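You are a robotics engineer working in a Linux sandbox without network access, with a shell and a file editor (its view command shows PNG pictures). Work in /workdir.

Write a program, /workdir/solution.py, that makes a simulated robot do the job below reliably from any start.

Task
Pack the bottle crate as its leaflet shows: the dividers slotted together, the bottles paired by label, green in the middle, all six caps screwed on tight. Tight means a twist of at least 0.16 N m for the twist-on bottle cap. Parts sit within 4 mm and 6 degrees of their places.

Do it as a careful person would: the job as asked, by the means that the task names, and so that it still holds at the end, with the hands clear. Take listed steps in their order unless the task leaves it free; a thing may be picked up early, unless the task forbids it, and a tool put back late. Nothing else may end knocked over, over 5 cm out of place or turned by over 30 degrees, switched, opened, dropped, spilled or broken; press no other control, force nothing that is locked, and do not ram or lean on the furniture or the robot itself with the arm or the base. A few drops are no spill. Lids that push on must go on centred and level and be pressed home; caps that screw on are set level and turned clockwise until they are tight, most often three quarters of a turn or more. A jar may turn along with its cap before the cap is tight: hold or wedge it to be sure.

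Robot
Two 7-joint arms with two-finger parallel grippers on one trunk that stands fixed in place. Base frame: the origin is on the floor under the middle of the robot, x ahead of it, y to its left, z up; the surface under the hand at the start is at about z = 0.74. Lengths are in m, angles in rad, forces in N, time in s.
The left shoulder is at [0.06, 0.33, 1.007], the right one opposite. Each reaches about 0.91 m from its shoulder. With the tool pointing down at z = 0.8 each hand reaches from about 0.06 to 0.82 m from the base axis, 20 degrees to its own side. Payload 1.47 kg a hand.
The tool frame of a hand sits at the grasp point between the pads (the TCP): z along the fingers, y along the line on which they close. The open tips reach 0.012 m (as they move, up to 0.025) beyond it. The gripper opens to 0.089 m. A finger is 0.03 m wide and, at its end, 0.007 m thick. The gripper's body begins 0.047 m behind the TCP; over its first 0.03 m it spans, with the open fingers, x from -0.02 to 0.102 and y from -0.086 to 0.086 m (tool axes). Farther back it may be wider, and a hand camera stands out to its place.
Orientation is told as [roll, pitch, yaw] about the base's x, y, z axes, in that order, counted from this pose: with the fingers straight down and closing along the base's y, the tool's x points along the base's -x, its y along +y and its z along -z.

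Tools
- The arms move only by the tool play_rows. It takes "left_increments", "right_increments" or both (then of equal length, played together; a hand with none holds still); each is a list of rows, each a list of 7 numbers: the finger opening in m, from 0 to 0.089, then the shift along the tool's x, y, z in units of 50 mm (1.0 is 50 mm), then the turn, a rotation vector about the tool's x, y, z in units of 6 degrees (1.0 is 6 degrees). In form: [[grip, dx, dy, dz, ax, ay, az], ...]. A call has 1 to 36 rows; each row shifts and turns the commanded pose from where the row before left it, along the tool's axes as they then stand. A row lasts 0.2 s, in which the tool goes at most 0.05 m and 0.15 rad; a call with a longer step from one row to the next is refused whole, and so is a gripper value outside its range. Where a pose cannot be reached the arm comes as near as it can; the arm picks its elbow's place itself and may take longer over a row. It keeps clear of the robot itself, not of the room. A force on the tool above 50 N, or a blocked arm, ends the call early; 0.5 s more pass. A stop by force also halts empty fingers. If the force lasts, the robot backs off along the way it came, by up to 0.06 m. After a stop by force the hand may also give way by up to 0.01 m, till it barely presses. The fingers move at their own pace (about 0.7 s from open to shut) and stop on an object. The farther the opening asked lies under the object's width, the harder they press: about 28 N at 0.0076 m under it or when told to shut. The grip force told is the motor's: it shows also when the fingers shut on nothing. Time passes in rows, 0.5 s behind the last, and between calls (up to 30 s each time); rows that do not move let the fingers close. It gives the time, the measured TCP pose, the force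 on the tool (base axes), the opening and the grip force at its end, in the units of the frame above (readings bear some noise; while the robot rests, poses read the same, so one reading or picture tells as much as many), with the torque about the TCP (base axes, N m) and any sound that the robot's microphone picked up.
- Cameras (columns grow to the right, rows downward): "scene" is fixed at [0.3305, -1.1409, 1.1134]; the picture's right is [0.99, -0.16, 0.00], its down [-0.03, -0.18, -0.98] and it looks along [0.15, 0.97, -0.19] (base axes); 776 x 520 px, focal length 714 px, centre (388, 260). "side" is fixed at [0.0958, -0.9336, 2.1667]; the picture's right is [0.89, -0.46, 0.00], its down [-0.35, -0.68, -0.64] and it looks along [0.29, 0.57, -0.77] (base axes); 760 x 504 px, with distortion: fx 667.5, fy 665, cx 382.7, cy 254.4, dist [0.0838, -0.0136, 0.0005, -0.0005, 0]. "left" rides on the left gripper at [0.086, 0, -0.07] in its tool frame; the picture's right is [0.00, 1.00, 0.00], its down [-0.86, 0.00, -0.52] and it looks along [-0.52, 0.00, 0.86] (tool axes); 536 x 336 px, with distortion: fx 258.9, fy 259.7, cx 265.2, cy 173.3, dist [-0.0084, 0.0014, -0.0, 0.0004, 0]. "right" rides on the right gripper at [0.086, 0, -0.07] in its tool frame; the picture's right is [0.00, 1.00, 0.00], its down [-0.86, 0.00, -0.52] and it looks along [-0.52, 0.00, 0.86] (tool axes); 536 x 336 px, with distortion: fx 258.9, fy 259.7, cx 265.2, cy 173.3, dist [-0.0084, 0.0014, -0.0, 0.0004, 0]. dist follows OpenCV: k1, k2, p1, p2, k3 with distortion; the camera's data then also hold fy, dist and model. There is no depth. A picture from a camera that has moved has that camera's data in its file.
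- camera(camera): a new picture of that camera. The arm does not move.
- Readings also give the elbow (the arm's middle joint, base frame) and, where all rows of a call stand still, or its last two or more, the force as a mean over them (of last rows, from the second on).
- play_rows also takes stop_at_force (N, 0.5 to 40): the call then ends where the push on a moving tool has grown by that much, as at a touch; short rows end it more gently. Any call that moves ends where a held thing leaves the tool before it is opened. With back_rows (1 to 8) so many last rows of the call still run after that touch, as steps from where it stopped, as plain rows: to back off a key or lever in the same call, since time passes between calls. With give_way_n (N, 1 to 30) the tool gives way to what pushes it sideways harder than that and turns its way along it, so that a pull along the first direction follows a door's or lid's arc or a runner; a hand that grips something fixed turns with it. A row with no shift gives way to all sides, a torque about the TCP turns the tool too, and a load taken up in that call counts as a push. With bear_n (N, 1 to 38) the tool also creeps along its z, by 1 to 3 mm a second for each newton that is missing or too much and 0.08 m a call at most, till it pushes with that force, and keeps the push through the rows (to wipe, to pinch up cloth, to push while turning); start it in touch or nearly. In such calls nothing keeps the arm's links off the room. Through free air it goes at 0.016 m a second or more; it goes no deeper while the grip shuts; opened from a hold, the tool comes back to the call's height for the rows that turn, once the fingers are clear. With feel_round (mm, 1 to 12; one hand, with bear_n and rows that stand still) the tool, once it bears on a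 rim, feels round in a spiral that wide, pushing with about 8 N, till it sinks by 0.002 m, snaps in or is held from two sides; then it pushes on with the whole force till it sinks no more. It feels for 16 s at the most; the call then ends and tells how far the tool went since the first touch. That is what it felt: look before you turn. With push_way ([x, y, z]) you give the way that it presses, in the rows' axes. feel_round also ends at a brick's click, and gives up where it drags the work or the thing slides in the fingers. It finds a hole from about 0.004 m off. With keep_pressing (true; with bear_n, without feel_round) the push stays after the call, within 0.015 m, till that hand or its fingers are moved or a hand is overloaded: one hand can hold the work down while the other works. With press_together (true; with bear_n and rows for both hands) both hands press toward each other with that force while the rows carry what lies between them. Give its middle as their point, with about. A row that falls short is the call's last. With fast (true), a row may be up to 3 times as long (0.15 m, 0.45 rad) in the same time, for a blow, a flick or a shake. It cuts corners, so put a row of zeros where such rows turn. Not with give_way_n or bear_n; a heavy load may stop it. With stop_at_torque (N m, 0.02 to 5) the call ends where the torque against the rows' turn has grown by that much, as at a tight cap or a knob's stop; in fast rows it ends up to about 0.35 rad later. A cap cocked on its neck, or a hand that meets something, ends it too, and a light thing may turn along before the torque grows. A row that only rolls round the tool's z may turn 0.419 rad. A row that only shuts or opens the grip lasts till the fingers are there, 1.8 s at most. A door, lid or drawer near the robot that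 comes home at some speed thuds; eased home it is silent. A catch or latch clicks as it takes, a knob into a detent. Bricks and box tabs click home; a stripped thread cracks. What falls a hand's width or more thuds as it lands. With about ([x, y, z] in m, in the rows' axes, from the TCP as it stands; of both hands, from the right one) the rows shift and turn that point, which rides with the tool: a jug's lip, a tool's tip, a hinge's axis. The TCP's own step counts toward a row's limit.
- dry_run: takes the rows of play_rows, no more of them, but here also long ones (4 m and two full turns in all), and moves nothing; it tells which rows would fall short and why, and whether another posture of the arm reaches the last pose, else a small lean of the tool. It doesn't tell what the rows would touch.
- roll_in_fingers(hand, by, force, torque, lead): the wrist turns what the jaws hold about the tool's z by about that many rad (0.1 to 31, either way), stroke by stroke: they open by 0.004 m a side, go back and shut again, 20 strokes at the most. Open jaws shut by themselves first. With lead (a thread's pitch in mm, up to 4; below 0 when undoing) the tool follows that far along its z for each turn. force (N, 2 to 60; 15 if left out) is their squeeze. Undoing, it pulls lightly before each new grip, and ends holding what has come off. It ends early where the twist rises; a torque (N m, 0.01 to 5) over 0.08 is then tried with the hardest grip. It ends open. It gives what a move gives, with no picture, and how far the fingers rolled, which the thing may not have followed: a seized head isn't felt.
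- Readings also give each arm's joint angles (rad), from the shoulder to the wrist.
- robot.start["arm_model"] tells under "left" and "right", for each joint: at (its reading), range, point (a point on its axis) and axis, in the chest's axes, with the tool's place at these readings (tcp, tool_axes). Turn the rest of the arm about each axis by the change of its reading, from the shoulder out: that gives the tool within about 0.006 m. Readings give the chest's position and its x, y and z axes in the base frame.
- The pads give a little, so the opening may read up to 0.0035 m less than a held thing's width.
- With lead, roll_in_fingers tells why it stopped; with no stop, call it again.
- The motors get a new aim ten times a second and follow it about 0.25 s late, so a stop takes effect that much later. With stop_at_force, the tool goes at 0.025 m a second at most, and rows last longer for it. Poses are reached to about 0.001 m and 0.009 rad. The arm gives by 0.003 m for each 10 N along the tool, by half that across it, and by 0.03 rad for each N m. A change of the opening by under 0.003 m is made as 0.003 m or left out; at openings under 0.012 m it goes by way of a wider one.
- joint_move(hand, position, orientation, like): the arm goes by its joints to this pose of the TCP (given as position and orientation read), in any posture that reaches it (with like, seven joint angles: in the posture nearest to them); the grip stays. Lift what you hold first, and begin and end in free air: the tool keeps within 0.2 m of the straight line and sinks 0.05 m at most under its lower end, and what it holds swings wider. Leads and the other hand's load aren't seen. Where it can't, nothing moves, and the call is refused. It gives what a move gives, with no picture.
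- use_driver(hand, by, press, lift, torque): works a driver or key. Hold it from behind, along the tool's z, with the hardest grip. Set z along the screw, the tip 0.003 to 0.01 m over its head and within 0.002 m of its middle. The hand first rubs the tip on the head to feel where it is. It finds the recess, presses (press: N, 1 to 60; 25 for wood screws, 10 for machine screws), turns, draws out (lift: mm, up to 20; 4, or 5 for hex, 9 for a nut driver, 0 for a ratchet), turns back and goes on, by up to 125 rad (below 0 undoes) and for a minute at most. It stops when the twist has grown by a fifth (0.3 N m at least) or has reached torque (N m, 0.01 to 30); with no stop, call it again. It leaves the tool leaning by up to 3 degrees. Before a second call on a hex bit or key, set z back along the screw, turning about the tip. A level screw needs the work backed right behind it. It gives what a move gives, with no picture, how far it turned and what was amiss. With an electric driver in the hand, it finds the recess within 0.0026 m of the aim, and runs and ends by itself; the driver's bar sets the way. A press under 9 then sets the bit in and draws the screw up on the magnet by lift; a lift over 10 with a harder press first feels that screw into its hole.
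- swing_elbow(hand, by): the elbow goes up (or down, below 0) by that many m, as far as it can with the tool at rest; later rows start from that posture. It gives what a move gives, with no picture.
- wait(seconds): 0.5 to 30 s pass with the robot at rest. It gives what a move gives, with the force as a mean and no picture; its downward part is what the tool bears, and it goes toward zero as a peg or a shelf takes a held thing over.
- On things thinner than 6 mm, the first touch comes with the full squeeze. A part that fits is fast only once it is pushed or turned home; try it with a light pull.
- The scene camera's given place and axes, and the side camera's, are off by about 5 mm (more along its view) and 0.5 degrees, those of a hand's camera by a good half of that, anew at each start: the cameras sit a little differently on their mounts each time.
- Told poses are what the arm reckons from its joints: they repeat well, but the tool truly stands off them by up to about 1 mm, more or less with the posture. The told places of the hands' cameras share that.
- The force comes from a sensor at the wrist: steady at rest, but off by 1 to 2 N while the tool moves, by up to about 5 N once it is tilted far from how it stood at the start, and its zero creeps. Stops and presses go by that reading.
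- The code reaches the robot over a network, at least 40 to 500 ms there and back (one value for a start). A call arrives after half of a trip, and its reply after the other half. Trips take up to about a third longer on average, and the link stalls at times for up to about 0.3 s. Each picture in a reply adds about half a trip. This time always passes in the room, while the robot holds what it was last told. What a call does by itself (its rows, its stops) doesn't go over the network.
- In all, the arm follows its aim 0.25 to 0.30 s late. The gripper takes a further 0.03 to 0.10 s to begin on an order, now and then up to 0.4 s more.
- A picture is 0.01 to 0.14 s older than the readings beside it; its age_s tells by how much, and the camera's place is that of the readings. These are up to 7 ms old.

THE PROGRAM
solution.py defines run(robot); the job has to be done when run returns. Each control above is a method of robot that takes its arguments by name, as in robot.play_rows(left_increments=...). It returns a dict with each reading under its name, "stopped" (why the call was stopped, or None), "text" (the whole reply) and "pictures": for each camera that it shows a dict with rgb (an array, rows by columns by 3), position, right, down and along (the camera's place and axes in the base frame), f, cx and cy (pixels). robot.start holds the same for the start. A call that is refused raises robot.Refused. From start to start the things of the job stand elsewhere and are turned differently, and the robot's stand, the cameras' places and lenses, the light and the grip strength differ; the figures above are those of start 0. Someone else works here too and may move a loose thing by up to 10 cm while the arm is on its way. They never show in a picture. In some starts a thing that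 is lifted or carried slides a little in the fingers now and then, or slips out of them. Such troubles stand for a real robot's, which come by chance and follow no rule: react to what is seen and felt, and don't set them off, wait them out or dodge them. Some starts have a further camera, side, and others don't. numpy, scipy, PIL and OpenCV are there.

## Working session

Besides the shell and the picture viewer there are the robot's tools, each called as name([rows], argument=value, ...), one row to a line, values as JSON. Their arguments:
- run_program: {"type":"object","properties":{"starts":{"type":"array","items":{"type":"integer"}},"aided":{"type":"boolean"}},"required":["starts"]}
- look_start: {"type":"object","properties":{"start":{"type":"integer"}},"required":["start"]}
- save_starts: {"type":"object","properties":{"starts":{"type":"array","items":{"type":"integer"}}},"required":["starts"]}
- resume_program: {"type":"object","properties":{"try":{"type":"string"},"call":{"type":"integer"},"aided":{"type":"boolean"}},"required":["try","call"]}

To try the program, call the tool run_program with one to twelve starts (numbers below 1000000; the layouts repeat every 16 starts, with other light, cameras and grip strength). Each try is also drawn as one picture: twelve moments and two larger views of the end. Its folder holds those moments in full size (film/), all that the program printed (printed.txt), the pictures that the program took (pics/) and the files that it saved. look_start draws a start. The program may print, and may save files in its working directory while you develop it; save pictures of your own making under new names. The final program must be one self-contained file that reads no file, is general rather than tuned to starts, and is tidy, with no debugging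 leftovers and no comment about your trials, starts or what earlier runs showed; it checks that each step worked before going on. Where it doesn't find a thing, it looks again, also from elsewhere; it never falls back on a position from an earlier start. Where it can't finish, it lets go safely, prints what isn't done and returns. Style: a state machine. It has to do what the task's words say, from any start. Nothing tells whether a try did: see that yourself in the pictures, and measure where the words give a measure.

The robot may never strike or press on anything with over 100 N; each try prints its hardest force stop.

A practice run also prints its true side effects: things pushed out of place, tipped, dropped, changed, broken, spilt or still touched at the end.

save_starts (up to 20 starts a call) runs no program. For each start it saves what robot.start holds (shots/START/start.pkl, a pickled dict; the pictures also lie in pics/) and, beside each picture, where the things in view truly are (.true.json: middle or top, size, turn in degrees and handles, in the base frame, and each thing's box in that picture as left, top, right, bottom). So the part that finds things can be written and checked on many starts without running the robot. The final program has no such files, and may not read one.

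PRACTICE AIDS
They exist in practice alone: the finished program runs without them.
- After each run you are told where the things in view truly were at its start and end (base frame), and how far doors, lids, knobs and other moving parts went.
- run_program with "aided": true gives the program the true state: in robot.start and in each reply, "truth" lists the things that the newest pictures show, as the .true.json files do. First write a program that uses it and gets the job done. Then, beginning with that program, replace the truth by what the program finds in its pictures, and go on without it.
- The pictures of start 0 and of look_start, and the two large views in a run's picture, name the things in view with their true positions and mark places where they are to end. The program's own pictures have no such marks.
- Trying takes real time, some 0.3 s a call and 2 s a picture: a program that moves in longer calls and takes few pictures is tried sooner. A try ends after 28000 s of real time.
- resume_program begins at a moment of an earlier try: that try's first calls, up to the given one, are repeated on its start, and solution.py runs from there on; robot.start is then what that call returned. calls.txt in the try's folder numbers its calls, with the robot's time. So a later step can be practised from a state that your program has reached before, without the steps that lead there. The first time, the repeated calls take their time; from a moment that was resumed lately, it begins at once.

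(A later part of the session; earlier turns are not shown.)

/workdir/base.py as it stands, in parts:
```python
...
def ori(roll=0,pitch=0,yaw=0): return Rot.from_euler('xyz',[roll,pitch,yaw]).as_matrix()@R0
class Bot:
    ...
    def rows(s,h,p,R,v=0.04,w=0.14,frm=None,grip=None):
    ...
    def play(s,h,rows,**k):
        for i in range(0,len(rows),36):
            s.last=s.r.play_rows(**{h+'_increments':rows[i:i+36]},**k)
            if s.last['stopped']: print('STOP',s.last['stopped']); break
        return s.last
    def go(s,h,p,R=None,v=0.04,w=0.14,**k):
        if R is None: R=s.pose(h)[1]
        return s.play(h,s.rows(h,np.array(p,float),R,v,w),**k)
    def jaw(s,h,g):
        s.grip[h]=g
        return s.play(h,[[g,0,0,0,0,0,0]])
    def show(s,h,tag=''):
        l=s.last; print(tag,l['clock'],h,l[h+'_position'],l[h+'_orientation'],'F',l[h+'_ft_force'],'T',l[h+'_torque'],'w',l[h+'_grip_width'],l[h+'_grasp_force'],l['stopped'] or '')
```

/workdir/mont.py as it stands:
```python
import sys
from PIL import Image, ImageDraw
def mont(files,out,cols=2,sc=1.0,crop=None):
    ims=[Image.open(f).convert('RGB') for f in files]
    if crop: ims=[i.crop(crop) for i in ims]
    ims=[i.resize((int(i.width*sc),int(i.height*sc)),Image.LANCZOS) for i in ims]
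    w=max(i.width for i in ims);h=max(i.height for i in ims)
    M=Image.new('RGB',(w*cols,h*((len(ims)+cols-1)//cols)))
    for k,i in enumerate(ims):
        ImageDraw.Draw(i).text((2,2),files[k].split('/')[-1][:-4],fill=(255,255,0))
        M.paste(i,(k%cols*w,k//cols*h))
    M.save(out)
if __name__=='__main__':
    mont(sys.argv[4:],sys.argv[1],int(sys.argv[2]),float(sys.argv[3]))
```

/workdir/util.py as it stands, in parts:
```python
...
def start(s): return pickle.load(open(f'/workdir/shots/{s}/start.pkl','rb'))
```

View /workdir/pics/a.png

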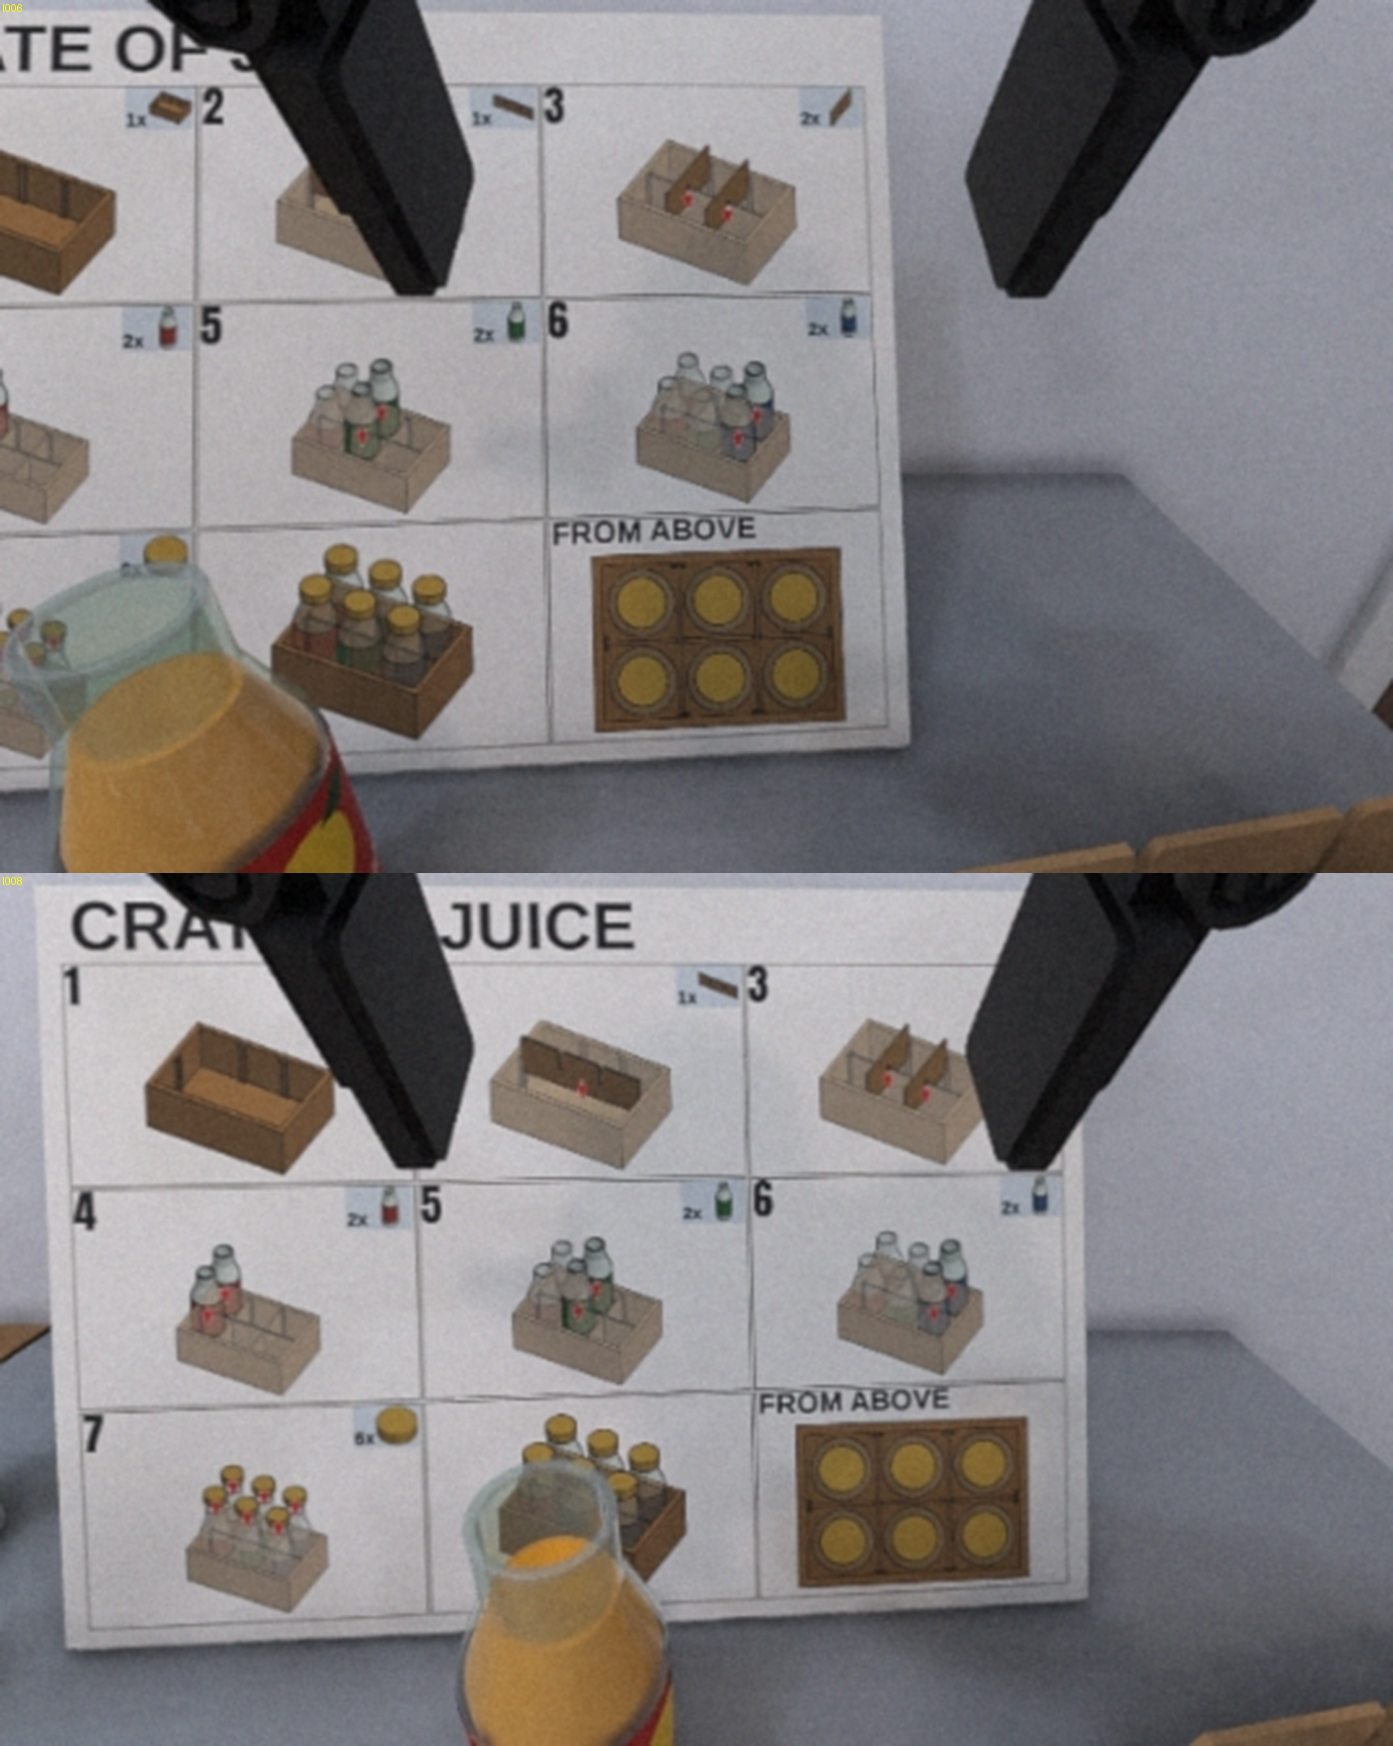

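View /workdir/pics/b.png

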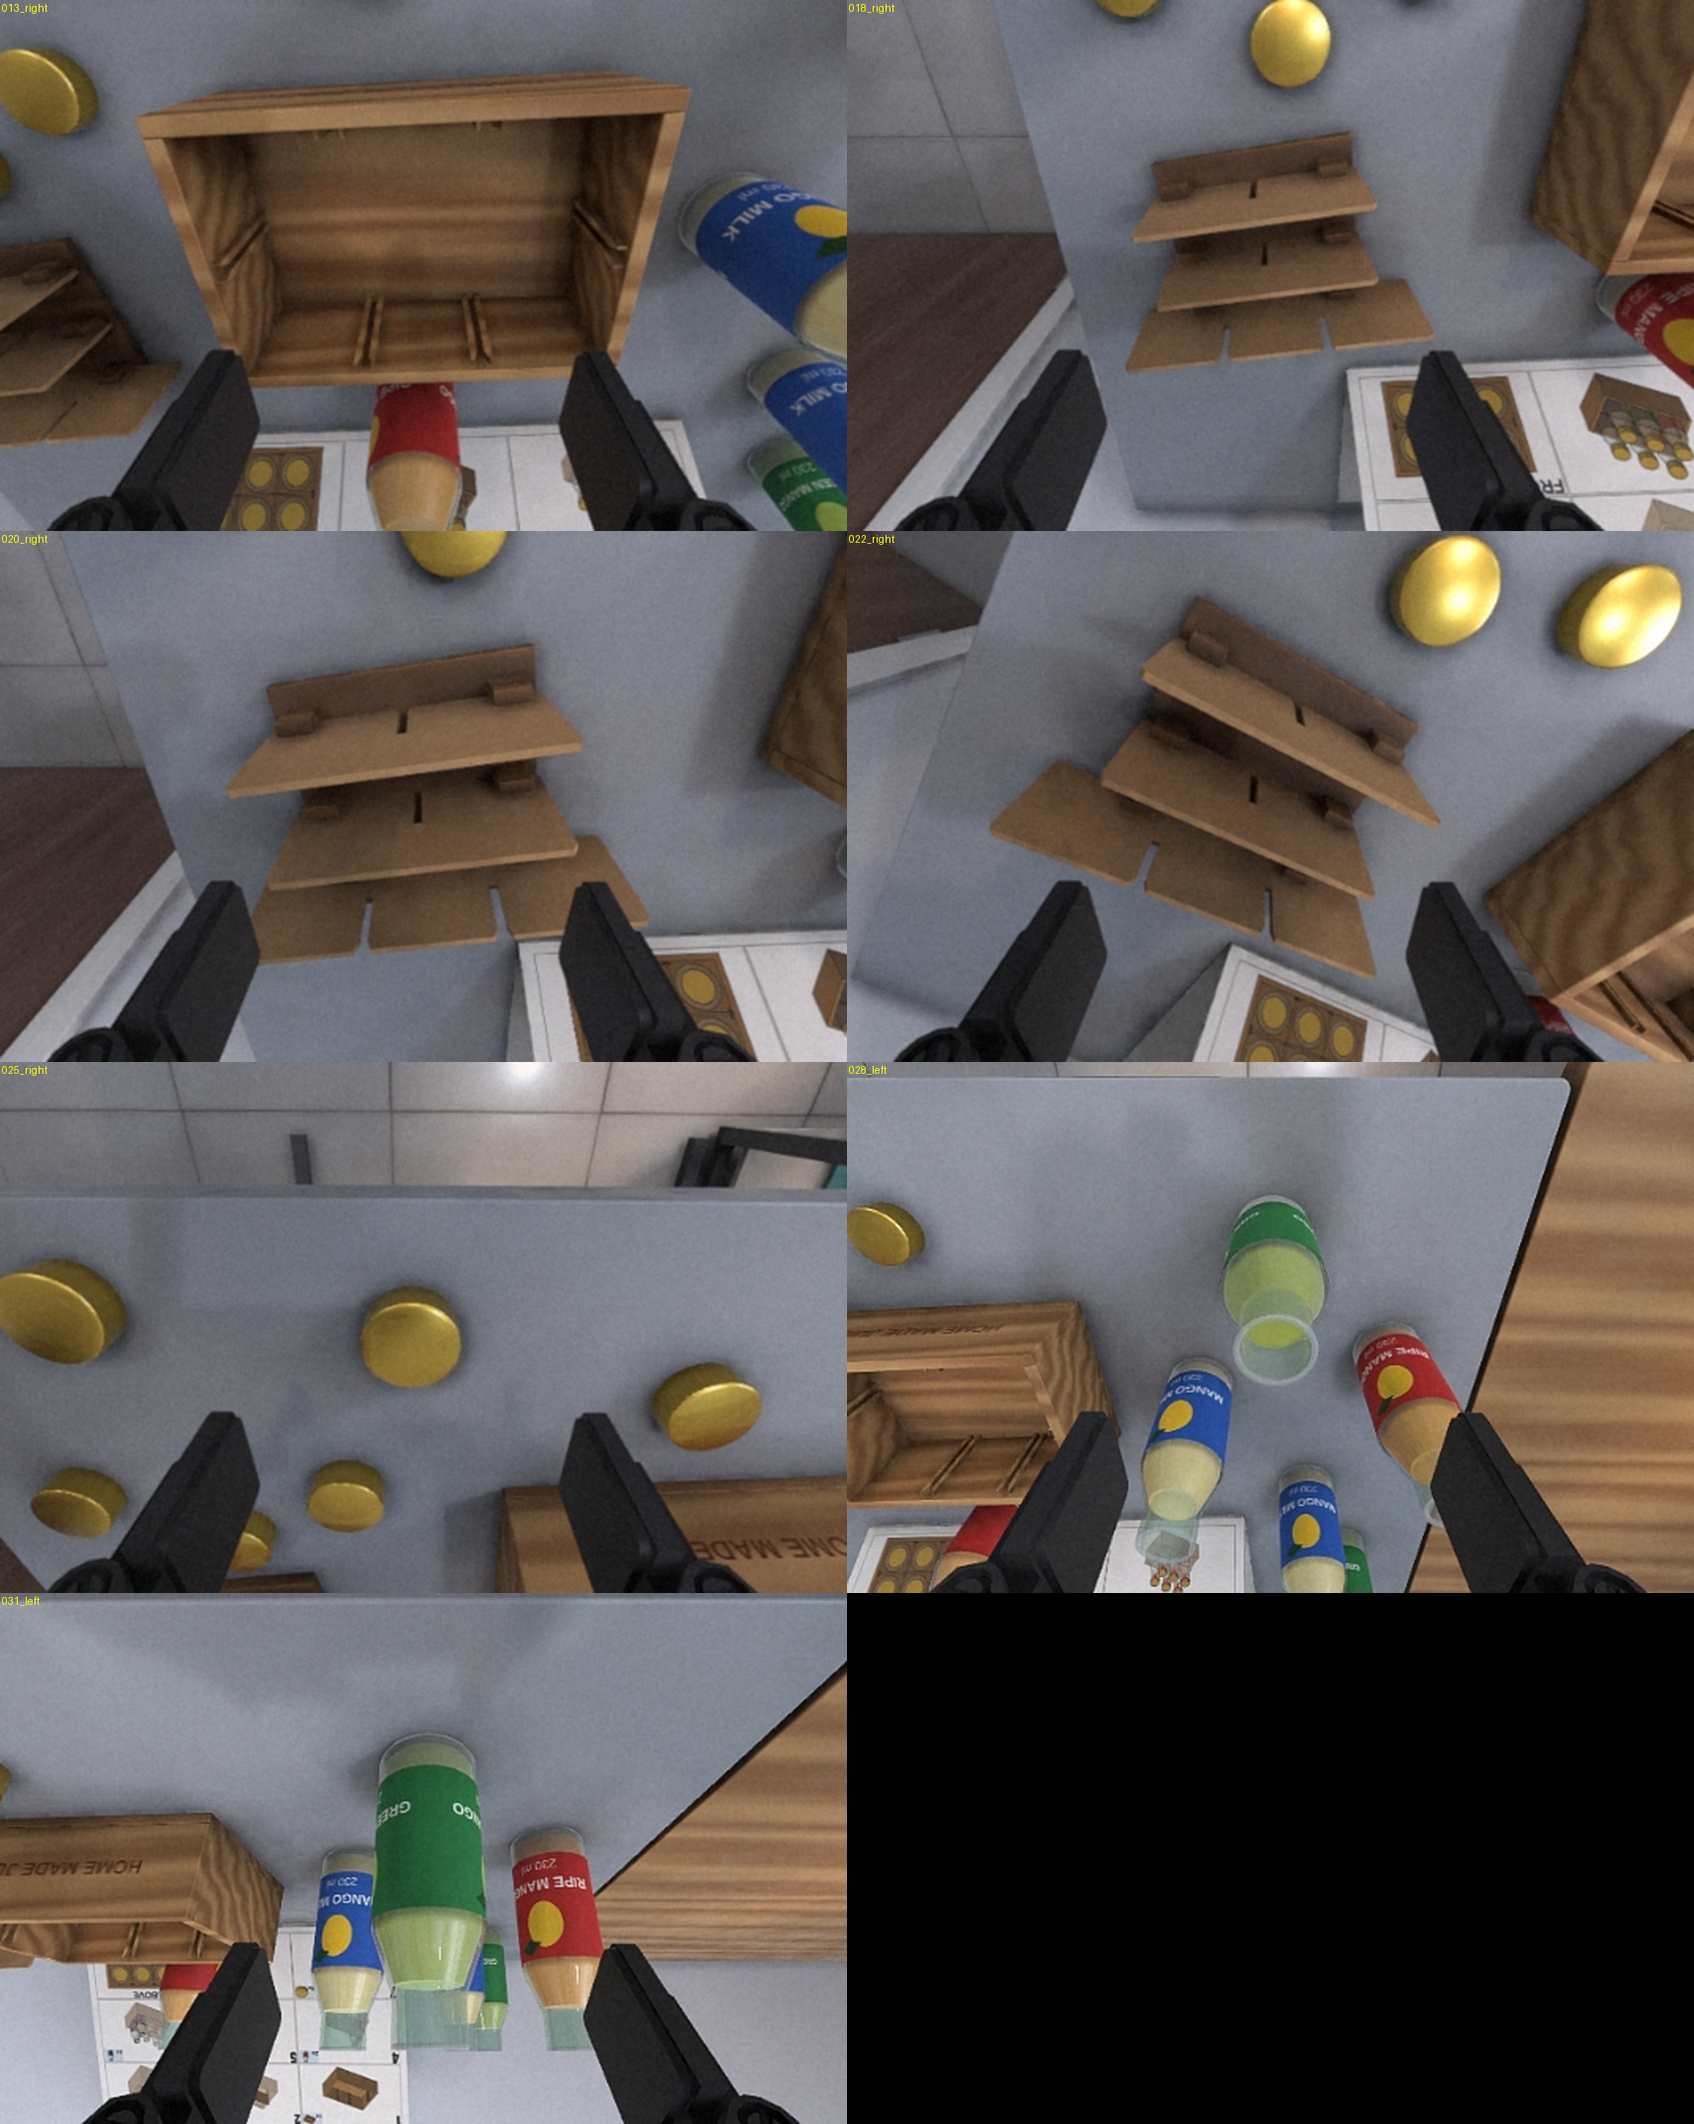

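```bash
cd /workdir; cat base.py > solution.py; cat >> solution.py <<'E'
def short(r):
    return ' | '.join(l for l in r['text'].split('\n') if not l.startswith(('left_','right_','chest')))
def run(robot):
    b=Bot(robot); h='right'
    print(robot.start['truth'][:2])
    b.go('left',[0.40,0.40,1.1])
    for tgt in ([0.60,0.0,0.95],[0.70,0.1,0.95]):
        r=robot.dry_run(right_increments=b.rows(h,np.array(tgt),ori(),v=1,w=3)); print(r['text'],list(r))
    r=robot.dry_run(right_increments=b.rows(h,np.array([0.5,0,0.95]),ori(0,0,1.5),v=1,w=3)); print(r['text'],list(r))
    b.go(h,[0.576,0.106,0.90],ori(0,0,np.radians(-84))); b.show(h,'at'); print(short(b.last))
    for i in range(2): b.play(h,[[0.089,0,0,0,0,0,0]]); b.show(h,'zero')
    for i in range(4): b.play(h,[[0.089,0.005,0,0,0,0,0]]); b.show(h,'+.25mm')
    for i in range(4): b.play(h,[[0.089,-0.005,0,0,0,0,0]]); b.show(h,'-.25mm')
    for i in range(3): b.play(h,[[0.089,0,0,0,0,0,0.03]]); b.show(h,'rot.003')
    b.play(h,[[0.089,0,0,-.5,0,0,0]]*3);b.show(h,'up');b.play(h,[[0.089,0,0,.5,0,0,0]]*3);b.show(h,'back')
    b.jaw(h,0.04); b.show(h)
    c=np.array([0.673,0.116]); a=np.radians(6); u=np.array([np.cos(a),np.sin(a)]); v=np.array([-u[1],u[0]])
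    g=c-0.097*u-0.03*v
    b.go(h,[*g,0.87],ori(0,0,a-np.pi/2));b.go(h,[*g,0.815],ori(0,0,a-np.pi/2),stop_at_force=5); b.show(h)
    b.jaw(h,0.0); b.show(h,'grip'); print(short(b.last))
    b.go(h,[*g,0.845],ori(0,0,a-np.pi/2),v=0.01); b.show(h,'lift')
    r=robot.camera(camera='scene'); print([t for t in r['truth'] if 'crate' in t['name']])
    a2=np.radians(60); u=np.array([np.cos(a2),np.sin(a2)]); v=np.array([-u[1],u[0]])
    g=np.array([0.58,0.07])-0.097*u-0.03*v
    b.go(h,[*g,0.845],ori(0,0,a2-np.pi/2),v=0.02,w=0.1); b.show(h,'carry')
    b.go(h,[*g,0.81],ori(0,0,a2-np.pi/2),stop_at_force=6); b.show(h,'down'); print(short(b.last))
    for i in range(2): b.play(h,[[0.0,0,0,0,0,0,0]]); b.show(h,'zero')
    b.jaw(h,0.04); b.show(h)
    b.go(h,[*g,0.95],ori(0,0,a2-np.pi/2))
E
```

```text
(no output)
```

run_program(starts=[7], aided=true)

```text
start 7: the program ran to its end; ended at 34 s after 32 calls; force stops 0; side effects: none; picture: runs/003_start7/film.png
truly, at the start (base frame, m): bottle crate middle [0.673, 0.116, 0.777], turned 6.0 degrees; long divider middle [0.746, -0.082, 0.779], turned -88.0 degrees; short divider middle [0.662, -0.085, 0.779], turned -88.0 degrees; short divider middle [0.704, -0.083, 0.779], turned -88.0 degrees; ripe mango bottle middle [0.687, 0.37, 0.814], turned 29.0 degrees; ripe mango bottle middle [0.632, 0.489, 0.814], turned 87.0 degrees; green mango bottle middle [0.552, 0.411, 0.814], turned 81.0 degrees; green mango bottle middle [0.778, 0.51, 0.814], turned -110.0 degrees; mango milk bottle middle [0.847, 0.41, 0.814], turned -83.0 degrees; mango milk bottle middle [0.542, 0.289, 0.814], turned 42.0 degrees; twist-on bottle cap middle [0.456, -0.042, 0.748], turned -117.0 degrees; twist-on bottle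 cap middle [0.451, -0.123, 0.748], turned -94.0 degrees; twist-on bottle cap middle [0.457, -0.255, 0.748], turned -137.0 degrees; twist-on bottle cap middle [0.461, 0.154, 0.748], turned 109.0 degrees; twist-on bottle cap middle [0.593, -0.091, 0.748], turned 122.0 degrees; twist-on bottle cap middle [0.568, -0.215, 0.748], turned -162.0 degrees
truly, at the end (base frame, m): bottle crate middle [0.68, 0.201, 0.777], turned 6.0 degrees; long divider middle [0.746, -0.082, 0.779], turned -88.0 degrees; short divider middle [0.662, -0.085, 0.779], turned -88.0 degrees; short divider middle [0.704, -0.083, 0.779], turned -88.0 degrees; ripe mango bottle middle [0.687, 0.37, 0.814], turned 29.0 degrees; ripe mango bottle middle [0.632, 0.489, 0.814], turned 87.0 degrees; green mango bottle middle [0.552, 0.411, 0.814], turned 81.0 degrees; green mango bottle middle [0.778, 0.51, 0.814], turned -110.0 degrees; mango milk bottle middle [0.847, 0.41, 0.814], turned -83.0 degrees; mango milk bottle middle [0.542, 0.289, 0.814], turned 42.0 degrees; twist-on bottle cap middle [0.456, -0.042, 0.748], turned -117.0 degrees; twist-on bottle cap middle [0.451, -0.123, 0.748], turned -94.0 degrees; twist-on bottle cap middle [0.457, -0.255, 0.748], turned -137.0 degrees; twist-on bottle cap middle [0.461, 0.154, 0.748], turned 109.0 degrees; twist-on bottle cap middle [0.593, -0.091, 0.748], turned 122.0 degrees; twist-on bottle cap middle [0.568, -0.215, 0.748], turned -162.0 degrees
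9.7 right [0.5759, 0.1074, 0.8995] [0.0, 0.002, -1.466] F [0.3, -0.3, -0.1] T [0.04, 0.05, 0.01] w 0.0888 0.0 
-.25mm 10.5 right [0.5759, 0.1074, 0.8995] [0.0, 0.002, -1.466] F [0.2, -0.3, 0.1] T [0.04, 0.02, 0.01] w 0.0888 0.1 
-.25mm 11.3 right [0.5759, 0.1074, 0.8995] [0.0, 0.002, -1.466] F [0.2, -0.1, 0.1] T [0.01, 0.02, 0.01] w 0.0888 0.0 
-.25mm 12.1 right [0.5759, 0.1074, 0.8995] [0.0, 0.002, -1.466] F [0.3, 0.0, 0.1] T [0.0, 0.04, 0.01] w 0.0888 0.0 
-.25mm 12.9 right [0.5753, 0.1062, 0.8995] [0.0, 0.002, -1.466] F [0.1, -0.3, -0.1] T [0.05, 0.0, 0.0] w 0.0888 0.0 
rot.003 13.7 right [0.5754, 0.1061, 0.8995] [0.0, 0.002, -1.466] F [0.0, 0.0, -0.1] T [0.0, 0.0, 0.0] w 0.0888 0.1 
rot.003 14.5 right [0.5754, 0.1061, 0.8996] [0.0, 0.002, -1.475] F [0.1, -0.2, 0.2] T [0.03, 0.02, 0.0] w 0.0888 0.1 
rot.003 15.3 right [0.5754, 0.1061, 0.8995] [0.0, 0.002, -1.475] F [0.2, -0.1, 0.0] T [0.01, 0.04, 0.0] w 0.0888 0.1 
up 16.6 right [0.5758, 0.1064, 0.9749] [0.0, 0.002, -1.475] F [-0.3, -0.1, 0.0] T [0.02, -0.04, 0.0] w 0.0888 0.1 
back 18.0 right [0.5753, 0.1066, 0.8993] [0.0, 0.002, -1.475] F [0.2, -0.6, -0.2] T [0.09, 0.04, 0.0] w 0.0888 0.0 
 19.2 right [0.5755, 0.1064, 0.8994] [0.0, 0.002, -1.475] F [0.1, -0.3, 0.3] T [0.03, 0.01, 0.0] w 0.0396 0.2 
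 23.0 right [0.5798, 0.0759, 0.8143] [0.005, -0.005, -1.466] F [0.2, -0.2, 0.2] T [0.03, 0.03, 0.01] w 0.0396 0.0 
grip 24.0 right [0.5799, 0.0758, 0.8143] [0.005, -0.005, -1.466] F [0.3, -0.1, 0.1] T [0.02, 0.04, 0.01] w 0.0 22.6 
clock: 24.0 | right joints allow a turn about the tool's z of: [4.538, -2.094]
lift 25.4 right [0.58, 0.0756, 0.8453] [-0.003, 0.002, -1.466] F [0.3, -0.2, 0.1] T [0.03, 0.05, 0.01] w 0.0 23.4 
[{'name': 'bottle crate', 'centre': [0.68, 0.201, 0.777], 'size': [0.202, 0.139, 0.075], 'yaw': 6.0, 'tilt': 0, 'foot_top_z': [0.74, 0.815]}]
carry 28.1 right [0.5565, -0.0283, 0.8449] [0.002, -0.002, -0.522] F [0.3, -0.1, 0.3] T [0.02, 0.05, 0.01] w 0.0 22.8 
down 30.1 right [0.5582, -0.0299, 0.8098] [0.0, -0.002, -0.525] F [-0.1, -0.2, 0.1] T [0.03, -0.01, 0.01] w 0.0 22.8 
clock: 30.1 | right joints allow a turn about the tool's z of: [5.76, -1.571]
zero 30.9 right [0.5581, -0.0298, 0.8099] [0.0, -0.002, -0.525] F [0.2, -0.1, 0.3] T [0.02, 0.03, 0.01] w 0.0 22.4 
zero 31.7 right [0.5581, -0.0298, 0.8099] [0.0, -0.002, -0.525] F [0.0, -0.1, 0.6] T [0.01, 0.0, 0.01] w 0.0 22.8 
 32.9 right [0.5581, -0.0298, 0.8099] [0.0, -0.002, -0.525] F [0.1, -0.3, 0.2] T [0.05, 0.01, 0.01] w 0.04 0.1
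```

```bash
cd /workdir; head -c 3500 runs/003*/printed.txt
```

```text
[{'name': 'bottle crate', 'centre': [0.673, 0.116, 0.777], 'size': [0.202, 0.139, 0.075], 'yaw': 6.0, 'tilt': 0, 'foot_top_z': [0.74, 0.815]}, {'name': 'long divider', 'centre': [0.746, -0.082, 0.779], 'size': [0.184, 0.003, 0.062], 'yaw': -88.0, 'tilt': 0, 'foot_top_z': [0.748, 0.81]}]
every row is in reach ['stopped', 'text', 'every row is in reach', 'truth', 'pictures']
right hand would fall short: row 1 (row 1: the arm is stretched; short by 0.086 m and 0.0 rad; no clear posture reaches the last pose from here; it does with the tool turned by [0.367, -0.367, 0.0] rad about the base axes) ['stopped', 'text', 'right hand would fall short', 'truth', 'pictures']
right hand would fall short: row 1 (row 1: joint 7 at its end (1 is at the shoulder); short by 0.02 m and 0.192 rad; another posture of the arm reaches the last pose) ['stopped', 'text', 'right hand would fall short', 'truth', 'pictures']
at 5.0 right [0.5753, 0.1064, 0.899] [0.0, 0.002, -1.466] F [0.1, 0.1, -0.5] T [-0.01, 0.01, 0.01] w 0.0888 0.1 
clock: 5.0 | right joints allow a turn about the tool's z of: [4.363, -2.094]
zero 5.7 right [0.5756, 0.1063, 0.8994] [0.0, 0.002, -1.466] F [0.1, -0.3, 0.1] T [0.04, 0.01, 0.0] w 0.0888 0.0 
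zero 6.5 right [0.5757, 0.1062, 0.8996] [0.0, 0.002, -1.466] F [0.0, 0.0, -0.1] T [0.01, -0.01, 0.01] w 0.0888 0.0 
+.25mm 7.3 right [0.5757, 0.1062, 0.8995] [0.0, 0.002, -1.466] F [0.1, -0.3, 0.2] T [0.04, 0.02, 0.0] w 0.0888 0.1 
+.25mm 8.1 right [0.5757, 0.1062, 0.8995] [0.0, 0.002, -1.466] F [-0.2, 0.0, 0.2] T [0.0, -0.03, 0.0] w 0.0888 0.1 
+.25mm 8.9 right [0.576, 0.1073, 0.8995] [0.0, 0.002, -1.466] F [0.2, -0.1, 0.1] T [0.02, 0.02, 0.01] w 0.0888 0.1 
+.25mm 9.7 right [0.5759, 0.1074, 0.8995] [0.0, 0.002, -1.466] F [0.3, -0.3, -0.1] T [0.04, 0.05, 0.01] w 0.0888 0.0 
-.25mm 10.5 right [0.5759, 0.1074, 0.8995] [0.0, 0.002, -1.466] F [0.2, -0.3, 0.1] T [0.04, 0.02, 0.01] w 0.0888 0.1 
-.25mm 11.3 right [0.5759, 0.1074, 0.8995] [0.0, 0.002, -1.466] F [0.2, -0.1, 0.1] T [0.01, 0.02, 0.01] w 0.0888 0.0 
-.25mm 12.1 right [0.5759, 0.1074, 0.8995] [0.0, 0.002, -1.466] F [0.3, 0.0, 0.1] T [0.0, 0.04, 0.01] w 0.0888 0.0 
-.25mm 12.9 right [0.5753, 0.1062, 0.8995] [0.0, 0.002, -1.466] F [0.1, -0.3, -0.1] T [0.05, 0.0, 0.0] w 0.0888 0.0 
rot.003 13.7 right [0.5754, 0.1061, 0.8995] [0.0, 0.002, -1.466] F [0.0, 0.0, -0.1] T [0.0, 0.0, 0.0] w 0.0888 0.1 
rot.003 14.5 right [0.5754, 0.1061, 0.8996] [0.0, 0.002, -1.475] F [0.1, -0.2, 0.2] T [0.03, 0.02, 0.0] w 0.0888 0.1 
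rot.003 15.3 right [0.5754, 0.1061, 0.8995] [0.0, 0.002, -1.475] F [0.2, -0.1, 0.0] T [0.01, 0.04, 0.0] w 0.0888 0.1 
up 16.6 right [0.5758, 0.1064, 0.9749] [0.0, 0.002, -1.475] F [-0.3, -0.1, 0.0] T [0.02, -0.04, 0.0] w 0.0888 0.1 
back 18.0 right [0.5753, 0.1066, 0.8993] [0.0, 0.002, -1.475] F [0.2, -0.6, -0.2] T [0.09, 0.04, 0.0] w 0.0888 0.0 
 19.2 right [0.5755, 0.1064, 0.8994] [0.0, 0.002, -1.475] F [0.1, -0.3, 0.3] T [0.03, 0.01, 0.0] w 0.0396 0.2 
 23.0 right [0.5798, 0.0759, 0.8143] [0.005, -0.005, -1.466] F [0.2, -0.2, 0.2] T [0.03, 0.03, 0.01] w 0.0396 0.0 
grip 24.0 right [0.5799, 0.0758, 0.8143] [0.005, -0.005, -1.466] F [0.3, -0.1, 0.1] T [0.02, 0.04, 0.01] w 0.0 22.6 
clock: 24.0 | right joints allow a turn about the tool's z of: [4.538, -2.094]
lift 25.4 right [0.58, 0.0756, 0.8453] [-0.003, 0.002, -1.466] F [0.3, -0.2, 0.1] T [0.03, 0.05, 0.01] w 0.0 23.4 
[{'name': 'bottle crate', 'centre': [0.68, 0.201, 0.777], 'size': [0.202, 0.139, 0.075], 'yaw': 6.0, 'tilt': 0, 'f
```

```bash
cd /workdir; cat > base.py <<'E'
import numpy as np, cv2, pickle
from scipy.spatial.transform import Rotation as Rot
R0=np.diag([-1.,1.,-1.])
def ori(roll=0,pitch=0,yaw=0): return Rot.from_euler('xyz',[roll,pitch,yaw]).as_matrix()@R0
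def short(r):
    return ' | '.join(l for l in r['text'].split('\n') if not l.startswith(('left_','right_','chest','clock')) and 'joints allow' not in l)
def uv(a): return np.array([np.cos(a),np.sin(a)]),np.array([-np.sin(a),np.cos(a)])
class Bot:
    def __init__(s,robot):
        s.r=robot; s.last=robot.start
        s.grip={h:(0.0 if s.last[h+'_grasp_force']>5 else min(0.089,s.last[h+'_grip_width'])) for h in('left','right')}
        s.cmd={h:s.pose(h) for h in s.grip}; s.n=0
    def pose(s,h): return np.array(s.last[h+'_position']),ori(*s.last[h+'_orientation'])
    def rows(s,h,p,R,v=0.04,w=0.14):
        p0,Ra=s.cmd[h]
        rv=Rot.from_matrix(Ra.T@R).as_rotvec()
        n=int(max(1,np.ceil(np.linalg.norm(p-p0)/v),np.ceil(np.linalg.norm(rv)/w)))
        out=[]
        for i in range(n):
            Ri=Ra@Rot.from_rotvec(rv*i/n).as_matrix()
            out.append([s.grip[h],*(Ri.T@(p-p0)/n/0.05),*(rv/n/np.radians(6))])
        return [[float(x) for x in r] for r in out]
    def play(s,h,rows,**k):
        for i in range(0,len(rows),36):
            s.last=s.r.play_rows(**{h+'_increments':rows[i:i+36]},**k)
            if s.last['stopped']: break
        return s.last
    def sync(s,h): s.cmd[h]=s.pose(h)
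    def go(s,h,p,R=None,v=0.04,w=0.14,**k):
        if R is None: R=s.cmd[h][1]
        p=np.array(p,float)
        r=s.play(h,s.rows(h,p,R,v,w),**k); s.cmd[h]=(p,R)
        if r['stopped'] or np.linalg.norm(s.pose(h)[0]-p)>0.006: s.sync(h); s.show(h,'  !short')
        return r
    def z(s,h,z,**k): return s.go(h,[*s.cmd[h][0][:2],z],**k)
    def jaw(s,h,g):
        s.grip[h]=g
        return s.play(h,[[g,0,0,0,0,0,0]])
    def show(s,h,tag=''):
        l=s.last; print(tag,l['clock'],h[0],l[h+'_position'],l[h+'_orientation'],'F',l[h+'_ft_force'],'T',l[h+'_torque'],'w',l[h+'_grip_width'],l[h+'_grasp_force'],short(l))
    def pic(s,cam,tag=None):
        r=s.r.camera(camera=cam); s.truth=r.get('truth',[])
        if tag: pickle.dump((r['pictures'][cam],{k:v for k,v in s.last.items() if k not in('pictures','text','truth')},s.truth),open(f'{tag}.pkl','wb'))
        return r['pictures'][cam]
    def tr(s,name,cam='side',near=None):
        if cam: s.pic(cam)
        L=[t for t in s.truth if name in t['name']]
        if near is not None: return min(L,key=lambda t:np.linalg.norm(np.array(t['centre'][:2])-near[:2]))
        return L
E
cat base.py > solution.py; cat >> solution.py <<'E'
def run(robot):
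    b=Bot(robot); h='right'
    b.go('left',[0.40,0.40,1.1])
    def crate():
        t=b.tr('crate','scene')[0]; print(t); a=np.radians(t['yaw']); return np.array(t['centre'][:2]),a,*uv(a)
    b.jaw(h,0.04)
    c,a,u,v=crate(); g=c-0.0655*v
    b.go(h,[*g,0.87],ori(0,0,a))
    c,a,u,v=crate(); g=c-0.0655*v
    b.go(h,[*g,0.87],ori(0,0,a));b.z(h,0.81,stop_at_force=5); b.jaw(h,0); b.show(h,'grip')
    b.z(h,0.84,v=0.01); b.show(h,'lift'); crate()
    a=np.radians(-90); u,v=uv(a); g=np.array([0.47,-0.03])-0.0655*v
    b.go(h,[*g,0.84],ori(0,0,a),v=0.02); b.z(h,0.805,stop_at_force=6); b.show(h,'set'); b.jaw(h,0.04); b.z(h,0.93)
    for name,off,k in (('long',0,0),('short',0.024,-1),('short',0.024,1)):
        b.jaw(h,0.03)
        t=b.tr(name,'scene',near=np.array([0.6,-0.3]))
        for i in range(2):
            d=np.array(t['centre'][:2]); a=np.radians(t['yaw']); u,v=uv(a)
            b.go(h,[*(d-off*u),0.87],ori(0,0,a))
            t=b.tr(name,h,near=d)
        b.z(h,0.812,stop_at_force=5); b.jaw(h,0); b.show(h,'grip'); b.z(h,0.91,v=0.015); b.show(h,'lift')
        print(b.tr(name,'scene',near=d))
        c,a,u,v=crate()
        c=c+k*0.0315*u
        if k: a=a+np.pi/2; u,v=uv(a)
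        b.go(h,[*(c-off*u),0.91],ori(0,0,a)); b.z(h,0.885); b.show(h,'hover'); print(b.tr(name,h,near=c))
        b.z(h,0.808,stop_at_force=3,v=0.005); b.show(h,'in'); print(b.tr(name,h,near=c))
        b.jaw(h,0.015); b.z(h,0.92); print(b.tr(name,h,near=c))
    crate()
E
```

```text
(no output)
```

run_program(starts=[4], aided=true)

```text
start 4: the program ran to its end; ended at 86 s after 72 calls; force stops 0; side effects: none; picture: runs/004_start4/film.png
truly, at the start (base frame, m): bottle crate middle [0.537, 0.0, 0.777], turned -96.0 degrees; long divider middle [0.645, -0.298, 0.779], turned -88.0 degrees; short divider middle [0.561, -0.301, 0.779], turned -88.0 degrees; short divider middle [0.603, -0.299, 0.779], turned -88.0 degrees; ripe mango bottle middle [0.627, 0.187, 0.814], turned -64.0 degrees; ripe mango bottle middle [0.432, 0.377, 0.814], turned 8.0 degrees; green mango bottle middle [0.367, 0.13, 0.814], turned -2.0 degrees; green mango bottle middle [0.741, 0.326, 0.814], turned 8.0 degrees; mango milk bottle middle [0.545, 0.287, 0.814], turned -176.0 degrees; mango milk bottle middle [0.465, 0.164, 0.814], turned -155.0 degrees; twist-on bottle cap middle [0.361, -0.024, 0.748], turned 110.0 degrees; twist-on bottle cap middle [0.376, -0.249, 0.748], turned -18.0 degrees; twist-on bottle cap middle [0.355, -0.361, 0.748], turned -68.0 degrees; twist-on bottle cap middle [0.563, -0.177, 0.748], turned 1.0 degrees; twist-on bottle cap middle [0.487, -0.245, 0.748], turned -21.0 degrees; twist-on bottle cap middle [0.42, -0.365, 0.748], turned -172.0 degrees
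truly, at the end (base frame, m): bottle crate middle [0.471, -0.029, 0.777], turned -90.0 degrees; long divider middle [0.471, -0.029, 0.779], turned -90.0 degrees; short divider middle [0.47, -0.06, 0.779], turned 0.0 degrees; short divider middle [0.47, 0.002, 0.779], turned 0.0 degrees; ripe mango bottle middle [0.627, 0.187, 0.814], turned -64.0 degrees; ripe mango bottle middle [0.432, 0.377, 0.814], turned 8.0 degrees; green mango bottle middle [0.367, 0.13, 0.814], turned -2.0 degrees; green mango bottle middle [0.741, 0.326, 0.814], turned 8.0 degrees; mango milk bottle middle [0.545, 0.287, 0.814], turned -176.0 degrees; mango milk bottle middle [0.465, 0.164, 0.814], turned -155.0 degrees; twist-on bottle cap middle [0.361, -0.024, 0.748], turned 110.0 degrees; twist-on bottle cap middle [0.376, -0.249, 0.748], turned -18.0 degrees; twist-on bottle cap middle [0.355, -0.361, 0.748], turned -68.0 degrees; twist-on bottle cap middle [0.563, -0.177, 0.748], turned 1.0 degrees; twist-on bottle cap middle [0.487, -0.245, 0.748], turned -21.0 degrees; twist-on bottle cap middle [0.42, -0.365, 0.748], turned -172.0 degrees
stopped in row 16 (right hand): the force on the tool changed by as much as was asked; the commanded pose now lies on the row's line, as far along as the tool got
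in 60.6 r [0.4466, 0.0033, 0.812] [-0.004, -0.002, -0.004] F [-0.1, 0.1, 1.0] T [-0.01, -0.09, 0.0] w 0.0027 24.9 stopped in row 16 (right hand): the force on the tool changed by as much as was asked; the commanded pose now lies on the row's line, as far along as the tool got
{'name': 'short divider', 'centre': [0.47, 0.003, 0.779], 'size': [0.121, 0.003, 0.062], 'yaw': 0.0, 'tilt': 0, 'foot_top_z': [0.748, 0.81]}
{'name': 'short divider', 'centre': [0.47, 0.003, 0.779], 'size': [0.121, 0.003, 0.062], 'yaw': 0.0, 'tilt': 0, 'foot_top_z': [0.748, 0.81]}
grip 72.5 r [0.5554, -0.2777, 0.8109] [-0.002, 0.003, -1.537] F [0.0, 0.3, 0.3] T [-0.04, -0.03, 0.01] w 0.0027 24.8 
lift 74.5 r [0.5562, -0.2778, 0.9097] [-0.002, 0.005, -1.537] F [-0.4, 0.1, 0.2] T [-0.02, -0.05, -0.01] w 0.0027 25.2 
{'name': 'short divider', 'centre': [0.557, -0.301, 0.877], 'size': [0.121, 0.003, 0.062], 'yaw': -88.0, 'tilt': 0, 'foot_top_z': [0.846, 0.908]}
{'name': 'bottle crate', 'centre': [0.471, -0.028, 0.777], 'size': [0.202, 0.139, 0.075], 'yaw': -90.0, 'tilt': 0, 'foot_top_z': [0.74, 0.815]}
hover 78.5 r [0.4473, -0.0601, 0.8848] [0.003, 0.002, -0.001] F [-0.4, 0.2, 0.5] T [-0.02, -0.05, -0.01] w 0.0027 25.1 
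{'name': 'short divider', 'centre': [0.47, -0.06, 0.853], 'size': [0.121, 0.003, 0.062], 'yaw': 0.0, 'tilt': 0, 'foot_top_z': [0.821, 0.884]}
  !short 82.8 r [0.4475, -0.0593, 0.811] [0.003, 0.002, -0.001] F [-0.2, -0.1, 0.8] T [-0.03, -0.03, 0.0] w 0.0027 24.4 stopped in row 16 (right hand): the force on the tool changed by as much as was asked; the commanded pose now lies on the row's line, as far along as the tool got
in 82.8 r [0.4475, -0.0593, 0.811] [0.003, 0.002, -0.001] F [-0.2, -0.1, 0.8] T [-0.03, -0.03, 0.0] w 0.0027 24.4 stopped in row 16 (right hand): the force on the tool changed by as much as was asked; the commanded pose now lies on the row's line, as far along as the tool got
{'name': 'short divider', 'centre': [0.471, -0.059, 0.779], 'size': [0.121, 0.003, 0.062], 'yaw': 0.0, 'tilt': 0, 'foot_top_z': [0.748, 0.81]}
{'name': 'short divider', 'centre': [0.47, -0.06, 0.779], 'size': [0.121, 0.003, 0.062], 'yaw': 0.0, 'tilt': 0, 'foot_top_z': [0.748, 0.81]}
{'name': 'bottle crate', 'centre': [0.471, -0.029, 0.777], 'size': [0.202, 0.139, 0.075], 'yaw': -90.0, 'tilt': 0, 'foot_top_z': [0.74, 0.815]}
```

```bash
cd /workdir; head -c 3000 runs/004*/printed.txt; ls runs/004*/pics/*.png
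```

```text
{'name': 'bottle crate', 'centre': [0.537, 0.0, 0.777], 'size': [0.202, 0.139, 0.075], 'yaw': -96.0, 'tilt': 0, 'foot_top_z': [0.74, 0.815]}
{'name': 'bottle crate', 'centre': [0.537, 0.0, 0.777], 'size': [0.202, 0.139, 0.075], 'yaw': -96.0, 'tilt': 0, 'foot_top_z': [0.74, 0.815]}
grip 12.3 r [0.4726, 0.0066, 0.8095] [0.002, -0.002, -1.677] F [0.0, -0.1, 0.4] T [0.2, 0.02, 0.04] w 0.0082 27.6 
lift 13.7 r [0.4721, 0.0068, 0.8397] [-0.005, -0.002, -1.675] F [0.0, 0.3, -3.7] T [-0.02, 0.23, 0.0] w 0.0082 27.8 
{'name': 'bottle crate', 'centre': [0.537, 0.001, 0.807], 'size': [0.202, 0.139, 0.075], 'yaw': -96.0, 'tilt': 1, 'foot_top_z': [0.768, 0.845]}
  !short 17.6 r [0.4052, -0.0306, 0.8098] [0.005, 0.0, -1.571] F [-0.3, 0.1, -2.5] T [0.02, 0.08, -0.01] w 0.0082 27.9 stopped in row 1 (right hand): the force on the tool changed by as much as was asked; the commanded pose now lies on the row's line, as far along as the tool got
set 17.6 r [0.4052, -0.0306, 0.8098] [0.005, 0.0, -1.571] F [-0.3, 0.1, -2.5] T [0.02, 0.08, -0.01] w 0.0082 27.9 stopped in row 1 (right hand): the force on the tool changed by as much as was asked; the commanded pose now lies on the row's line, as far along as the tool got
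grip 29.2 r [0.6448, -0.2978, 0.8105] [-0.005, 0.004, -1.536] F [0.0, -0.1, 0.2] T [0.01, -0.04, -0.01] w 0.0027 25.6 
lift 31.2 r [0.6447, -0.2972, 0.9084] [-0.007, 0.003, -1.536] F [0.0, 0.1, -0.3] T [-0.02, 0.0, 0.0] w 0.0027 25.4 
{'name': 'long divider', 'centre': [0.645, -0.298, 0.877], 'size': [0.184, 0.003, 0.062], 'yaw': -88.0, 'tilt': 0, 'foot_top_z': [0.846, 0.908]}
{'name': 'bottle crate', 'centre': [0.471, -0.029, 0.777], 'size': [0.202, 0.139, 0.075], 'yaw': -90.0, 'tilt': 0, 'foot_top_z': [0.74, 0.815]}
hover 34.8 r [0.4713, -0.0289, 0.8843] [-0.003, 0.0, -1.567] F [0.0, 0.1, 0.3] T [-0.02, 0.0, 0.0] w 0.0027 25.2 
{'name': 'long divider', 'centre': [0.471, -0.029, 0.852], 'size': [0.184, 0.003, 0.062], 'yaw': -90.0, 'tilt': 0, 'foot_top_z': [0.821, 0.884]}
  !short 39.1 r [0.4716, -0.0288, 0.8108] [-0.003, 0.002, -1.567] F [-0.1, 0.0, 0.6] T [0.03, -0.02, -0.01] w 0.0027 25.0 stopped in row 16 (right hand): the force on the tool changed by as much as was asked; the commanded pose now lies on the row's line, as far along as the tool got
in 39.1 r [0.4716, -0.0288, 0.8108] [-0.003, 0.002, -1.567] F [-0.1, 0.0, 0.6] T [0.03, -0.02, -0.01] w 0.0027 25.0 stopped in row 16 (right hand): the force on the tool changed by as much as was asked; the commanded pose now lies on the row's line, as far along as the tool got
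{'name': 'long divider', 'centre': [0.472, -0.029, 0.779], 'size': [0.184, 0.003, 0.062], 'yaw': -90.0, 'tilt': 0, 'foot_top_z': [0.748, 0.81]}
{'name': 'long divider', 'centre': [0.472, -0.029, 0.779], 'size': [0.184, 0.003, 0.062], 'yaw': -90.0, 'tilt': 0, 'foot_top_z': [0.748, 0.81]}
grip 50.4 r [0.5991, -0.2764, 0.812] [-0.005, -0.003, -1.538] F [-0.4, 0.0, 0.0] T [0.0, -0.01, 0.0] w 0.0027 24.6 
lift 52.4 r [0.5993, -0.276, 0.910runs/004_start4/pics/000_left.png
runs/004_start4/pics/000_right.png
runs/004_start4/pics/000_scene.png
runs/004_start4/pics/000_side.png
runs/004_start4/pics/003_scene.png
runs/004_start4/pics/005_scene.png
runs/004_start4/pics/011_scene.png
runs/004_start4/pics/018_scene.png
runs/004_start4/pics/020_right.png
runs/004_start4/pics/022_right.png
runs/004_start4/pics/027_scene.png
runs/004_start4/pics/028_scene.png
runs/004_start4/pics/031_right.png
runs/004_start4/pics/034_right.png
runs/004_start4/pics/037_right.png
runs/004_start4/pics/039_scene.png
runs/004_start4/pics/041_right.png
runs/004_start4/pics/043_right.png
runs/004_start4/pics/048_scene.png
runs/004_start4/pics/049_scene.png
runs/004_start4/pics/052_right.png
runs/004_start4/pics/055_right.png
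runs/004_start4/pics/058_right.png
runs/004_start4/pics/060_scene.png
runs/004_start4/pics/062_right.png
runs/004_start4/pics/064_right.png
runs/004_start4/pics/069_scene.png
runs/004_start4/pics/070_scene.png
runs/004_start4/pics/073_right.png
runs/004_start4/pics/076_right.png
runs/004_start4/pics/079_right.png
runs/004_start4/pics/080_scene.png
```

```bash
cd /workdir; P=runs/004_start4/pics; python3 mont.py pics/b.png 3 1.1 $P/022_right.png $P/031_right.png $P/034_right.png $P/043_right.png $P/052_right.png $P/055_right.png $P/073_right.png $P/079_right.png
cat base.py > solution.py; cat >> solution.py <<'E'
def run(robot):
    b=Bot(robot); h='left'
    b.go('right',[0.45,-0.33,1.0],ori(0,0,-0.5))
    def crate():
        t=b.tr('crate','scene')[0]; print(t); a=np.radians(t['yaw']); return np.array(t['centre'][:2]),a,*uv(a)
    c,a,u,v=crate()
    for name,near,i,j in (('ripe',(.627,.187),1,1),('ripe',(.432,.377),1,-1),('green',(.367,.13),0,1),('green',(.741,.326),0,-1),('milk',(.465,.164),-1,1),('milk',(.545,.287),-1,-1)):
        d=np.array(near); b.grip[h]=0.06
        R=ori(0,0,0.3)
        for k in range(2):
            b.go(h,[*d,0.95],R); t=b.tr(name,h,near=d); d=np.array(t['centre'][:2])
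        b.go(h,[*d,0.95],R); b.z(h,0.888,stop_at_force=5); b.jaw(h,0); b.show(h,'grip')
        b.z(h,0.90,v=0.01); b.show(h,'lift')
        if d[0]>0.7: b.go(h,[0.66,0.25,0.93])
        b.z(h,1.06,v=0.03)
        g=c+i*0.063*u+j*0.0315*v
        b.go(h,[*g,1.06],v=0.03); b.z(h,0.97); print(b.tr(name,h,near=g))
        b.z(h,0.89,stop_at_force=6); b.jaw(h,0.05); b.z(h,0.95); print(b.tr(name,h,near=g))
    b.go(h,[0.40,0.35,1.0])
    crate()
E
```

```text
(no output)
```

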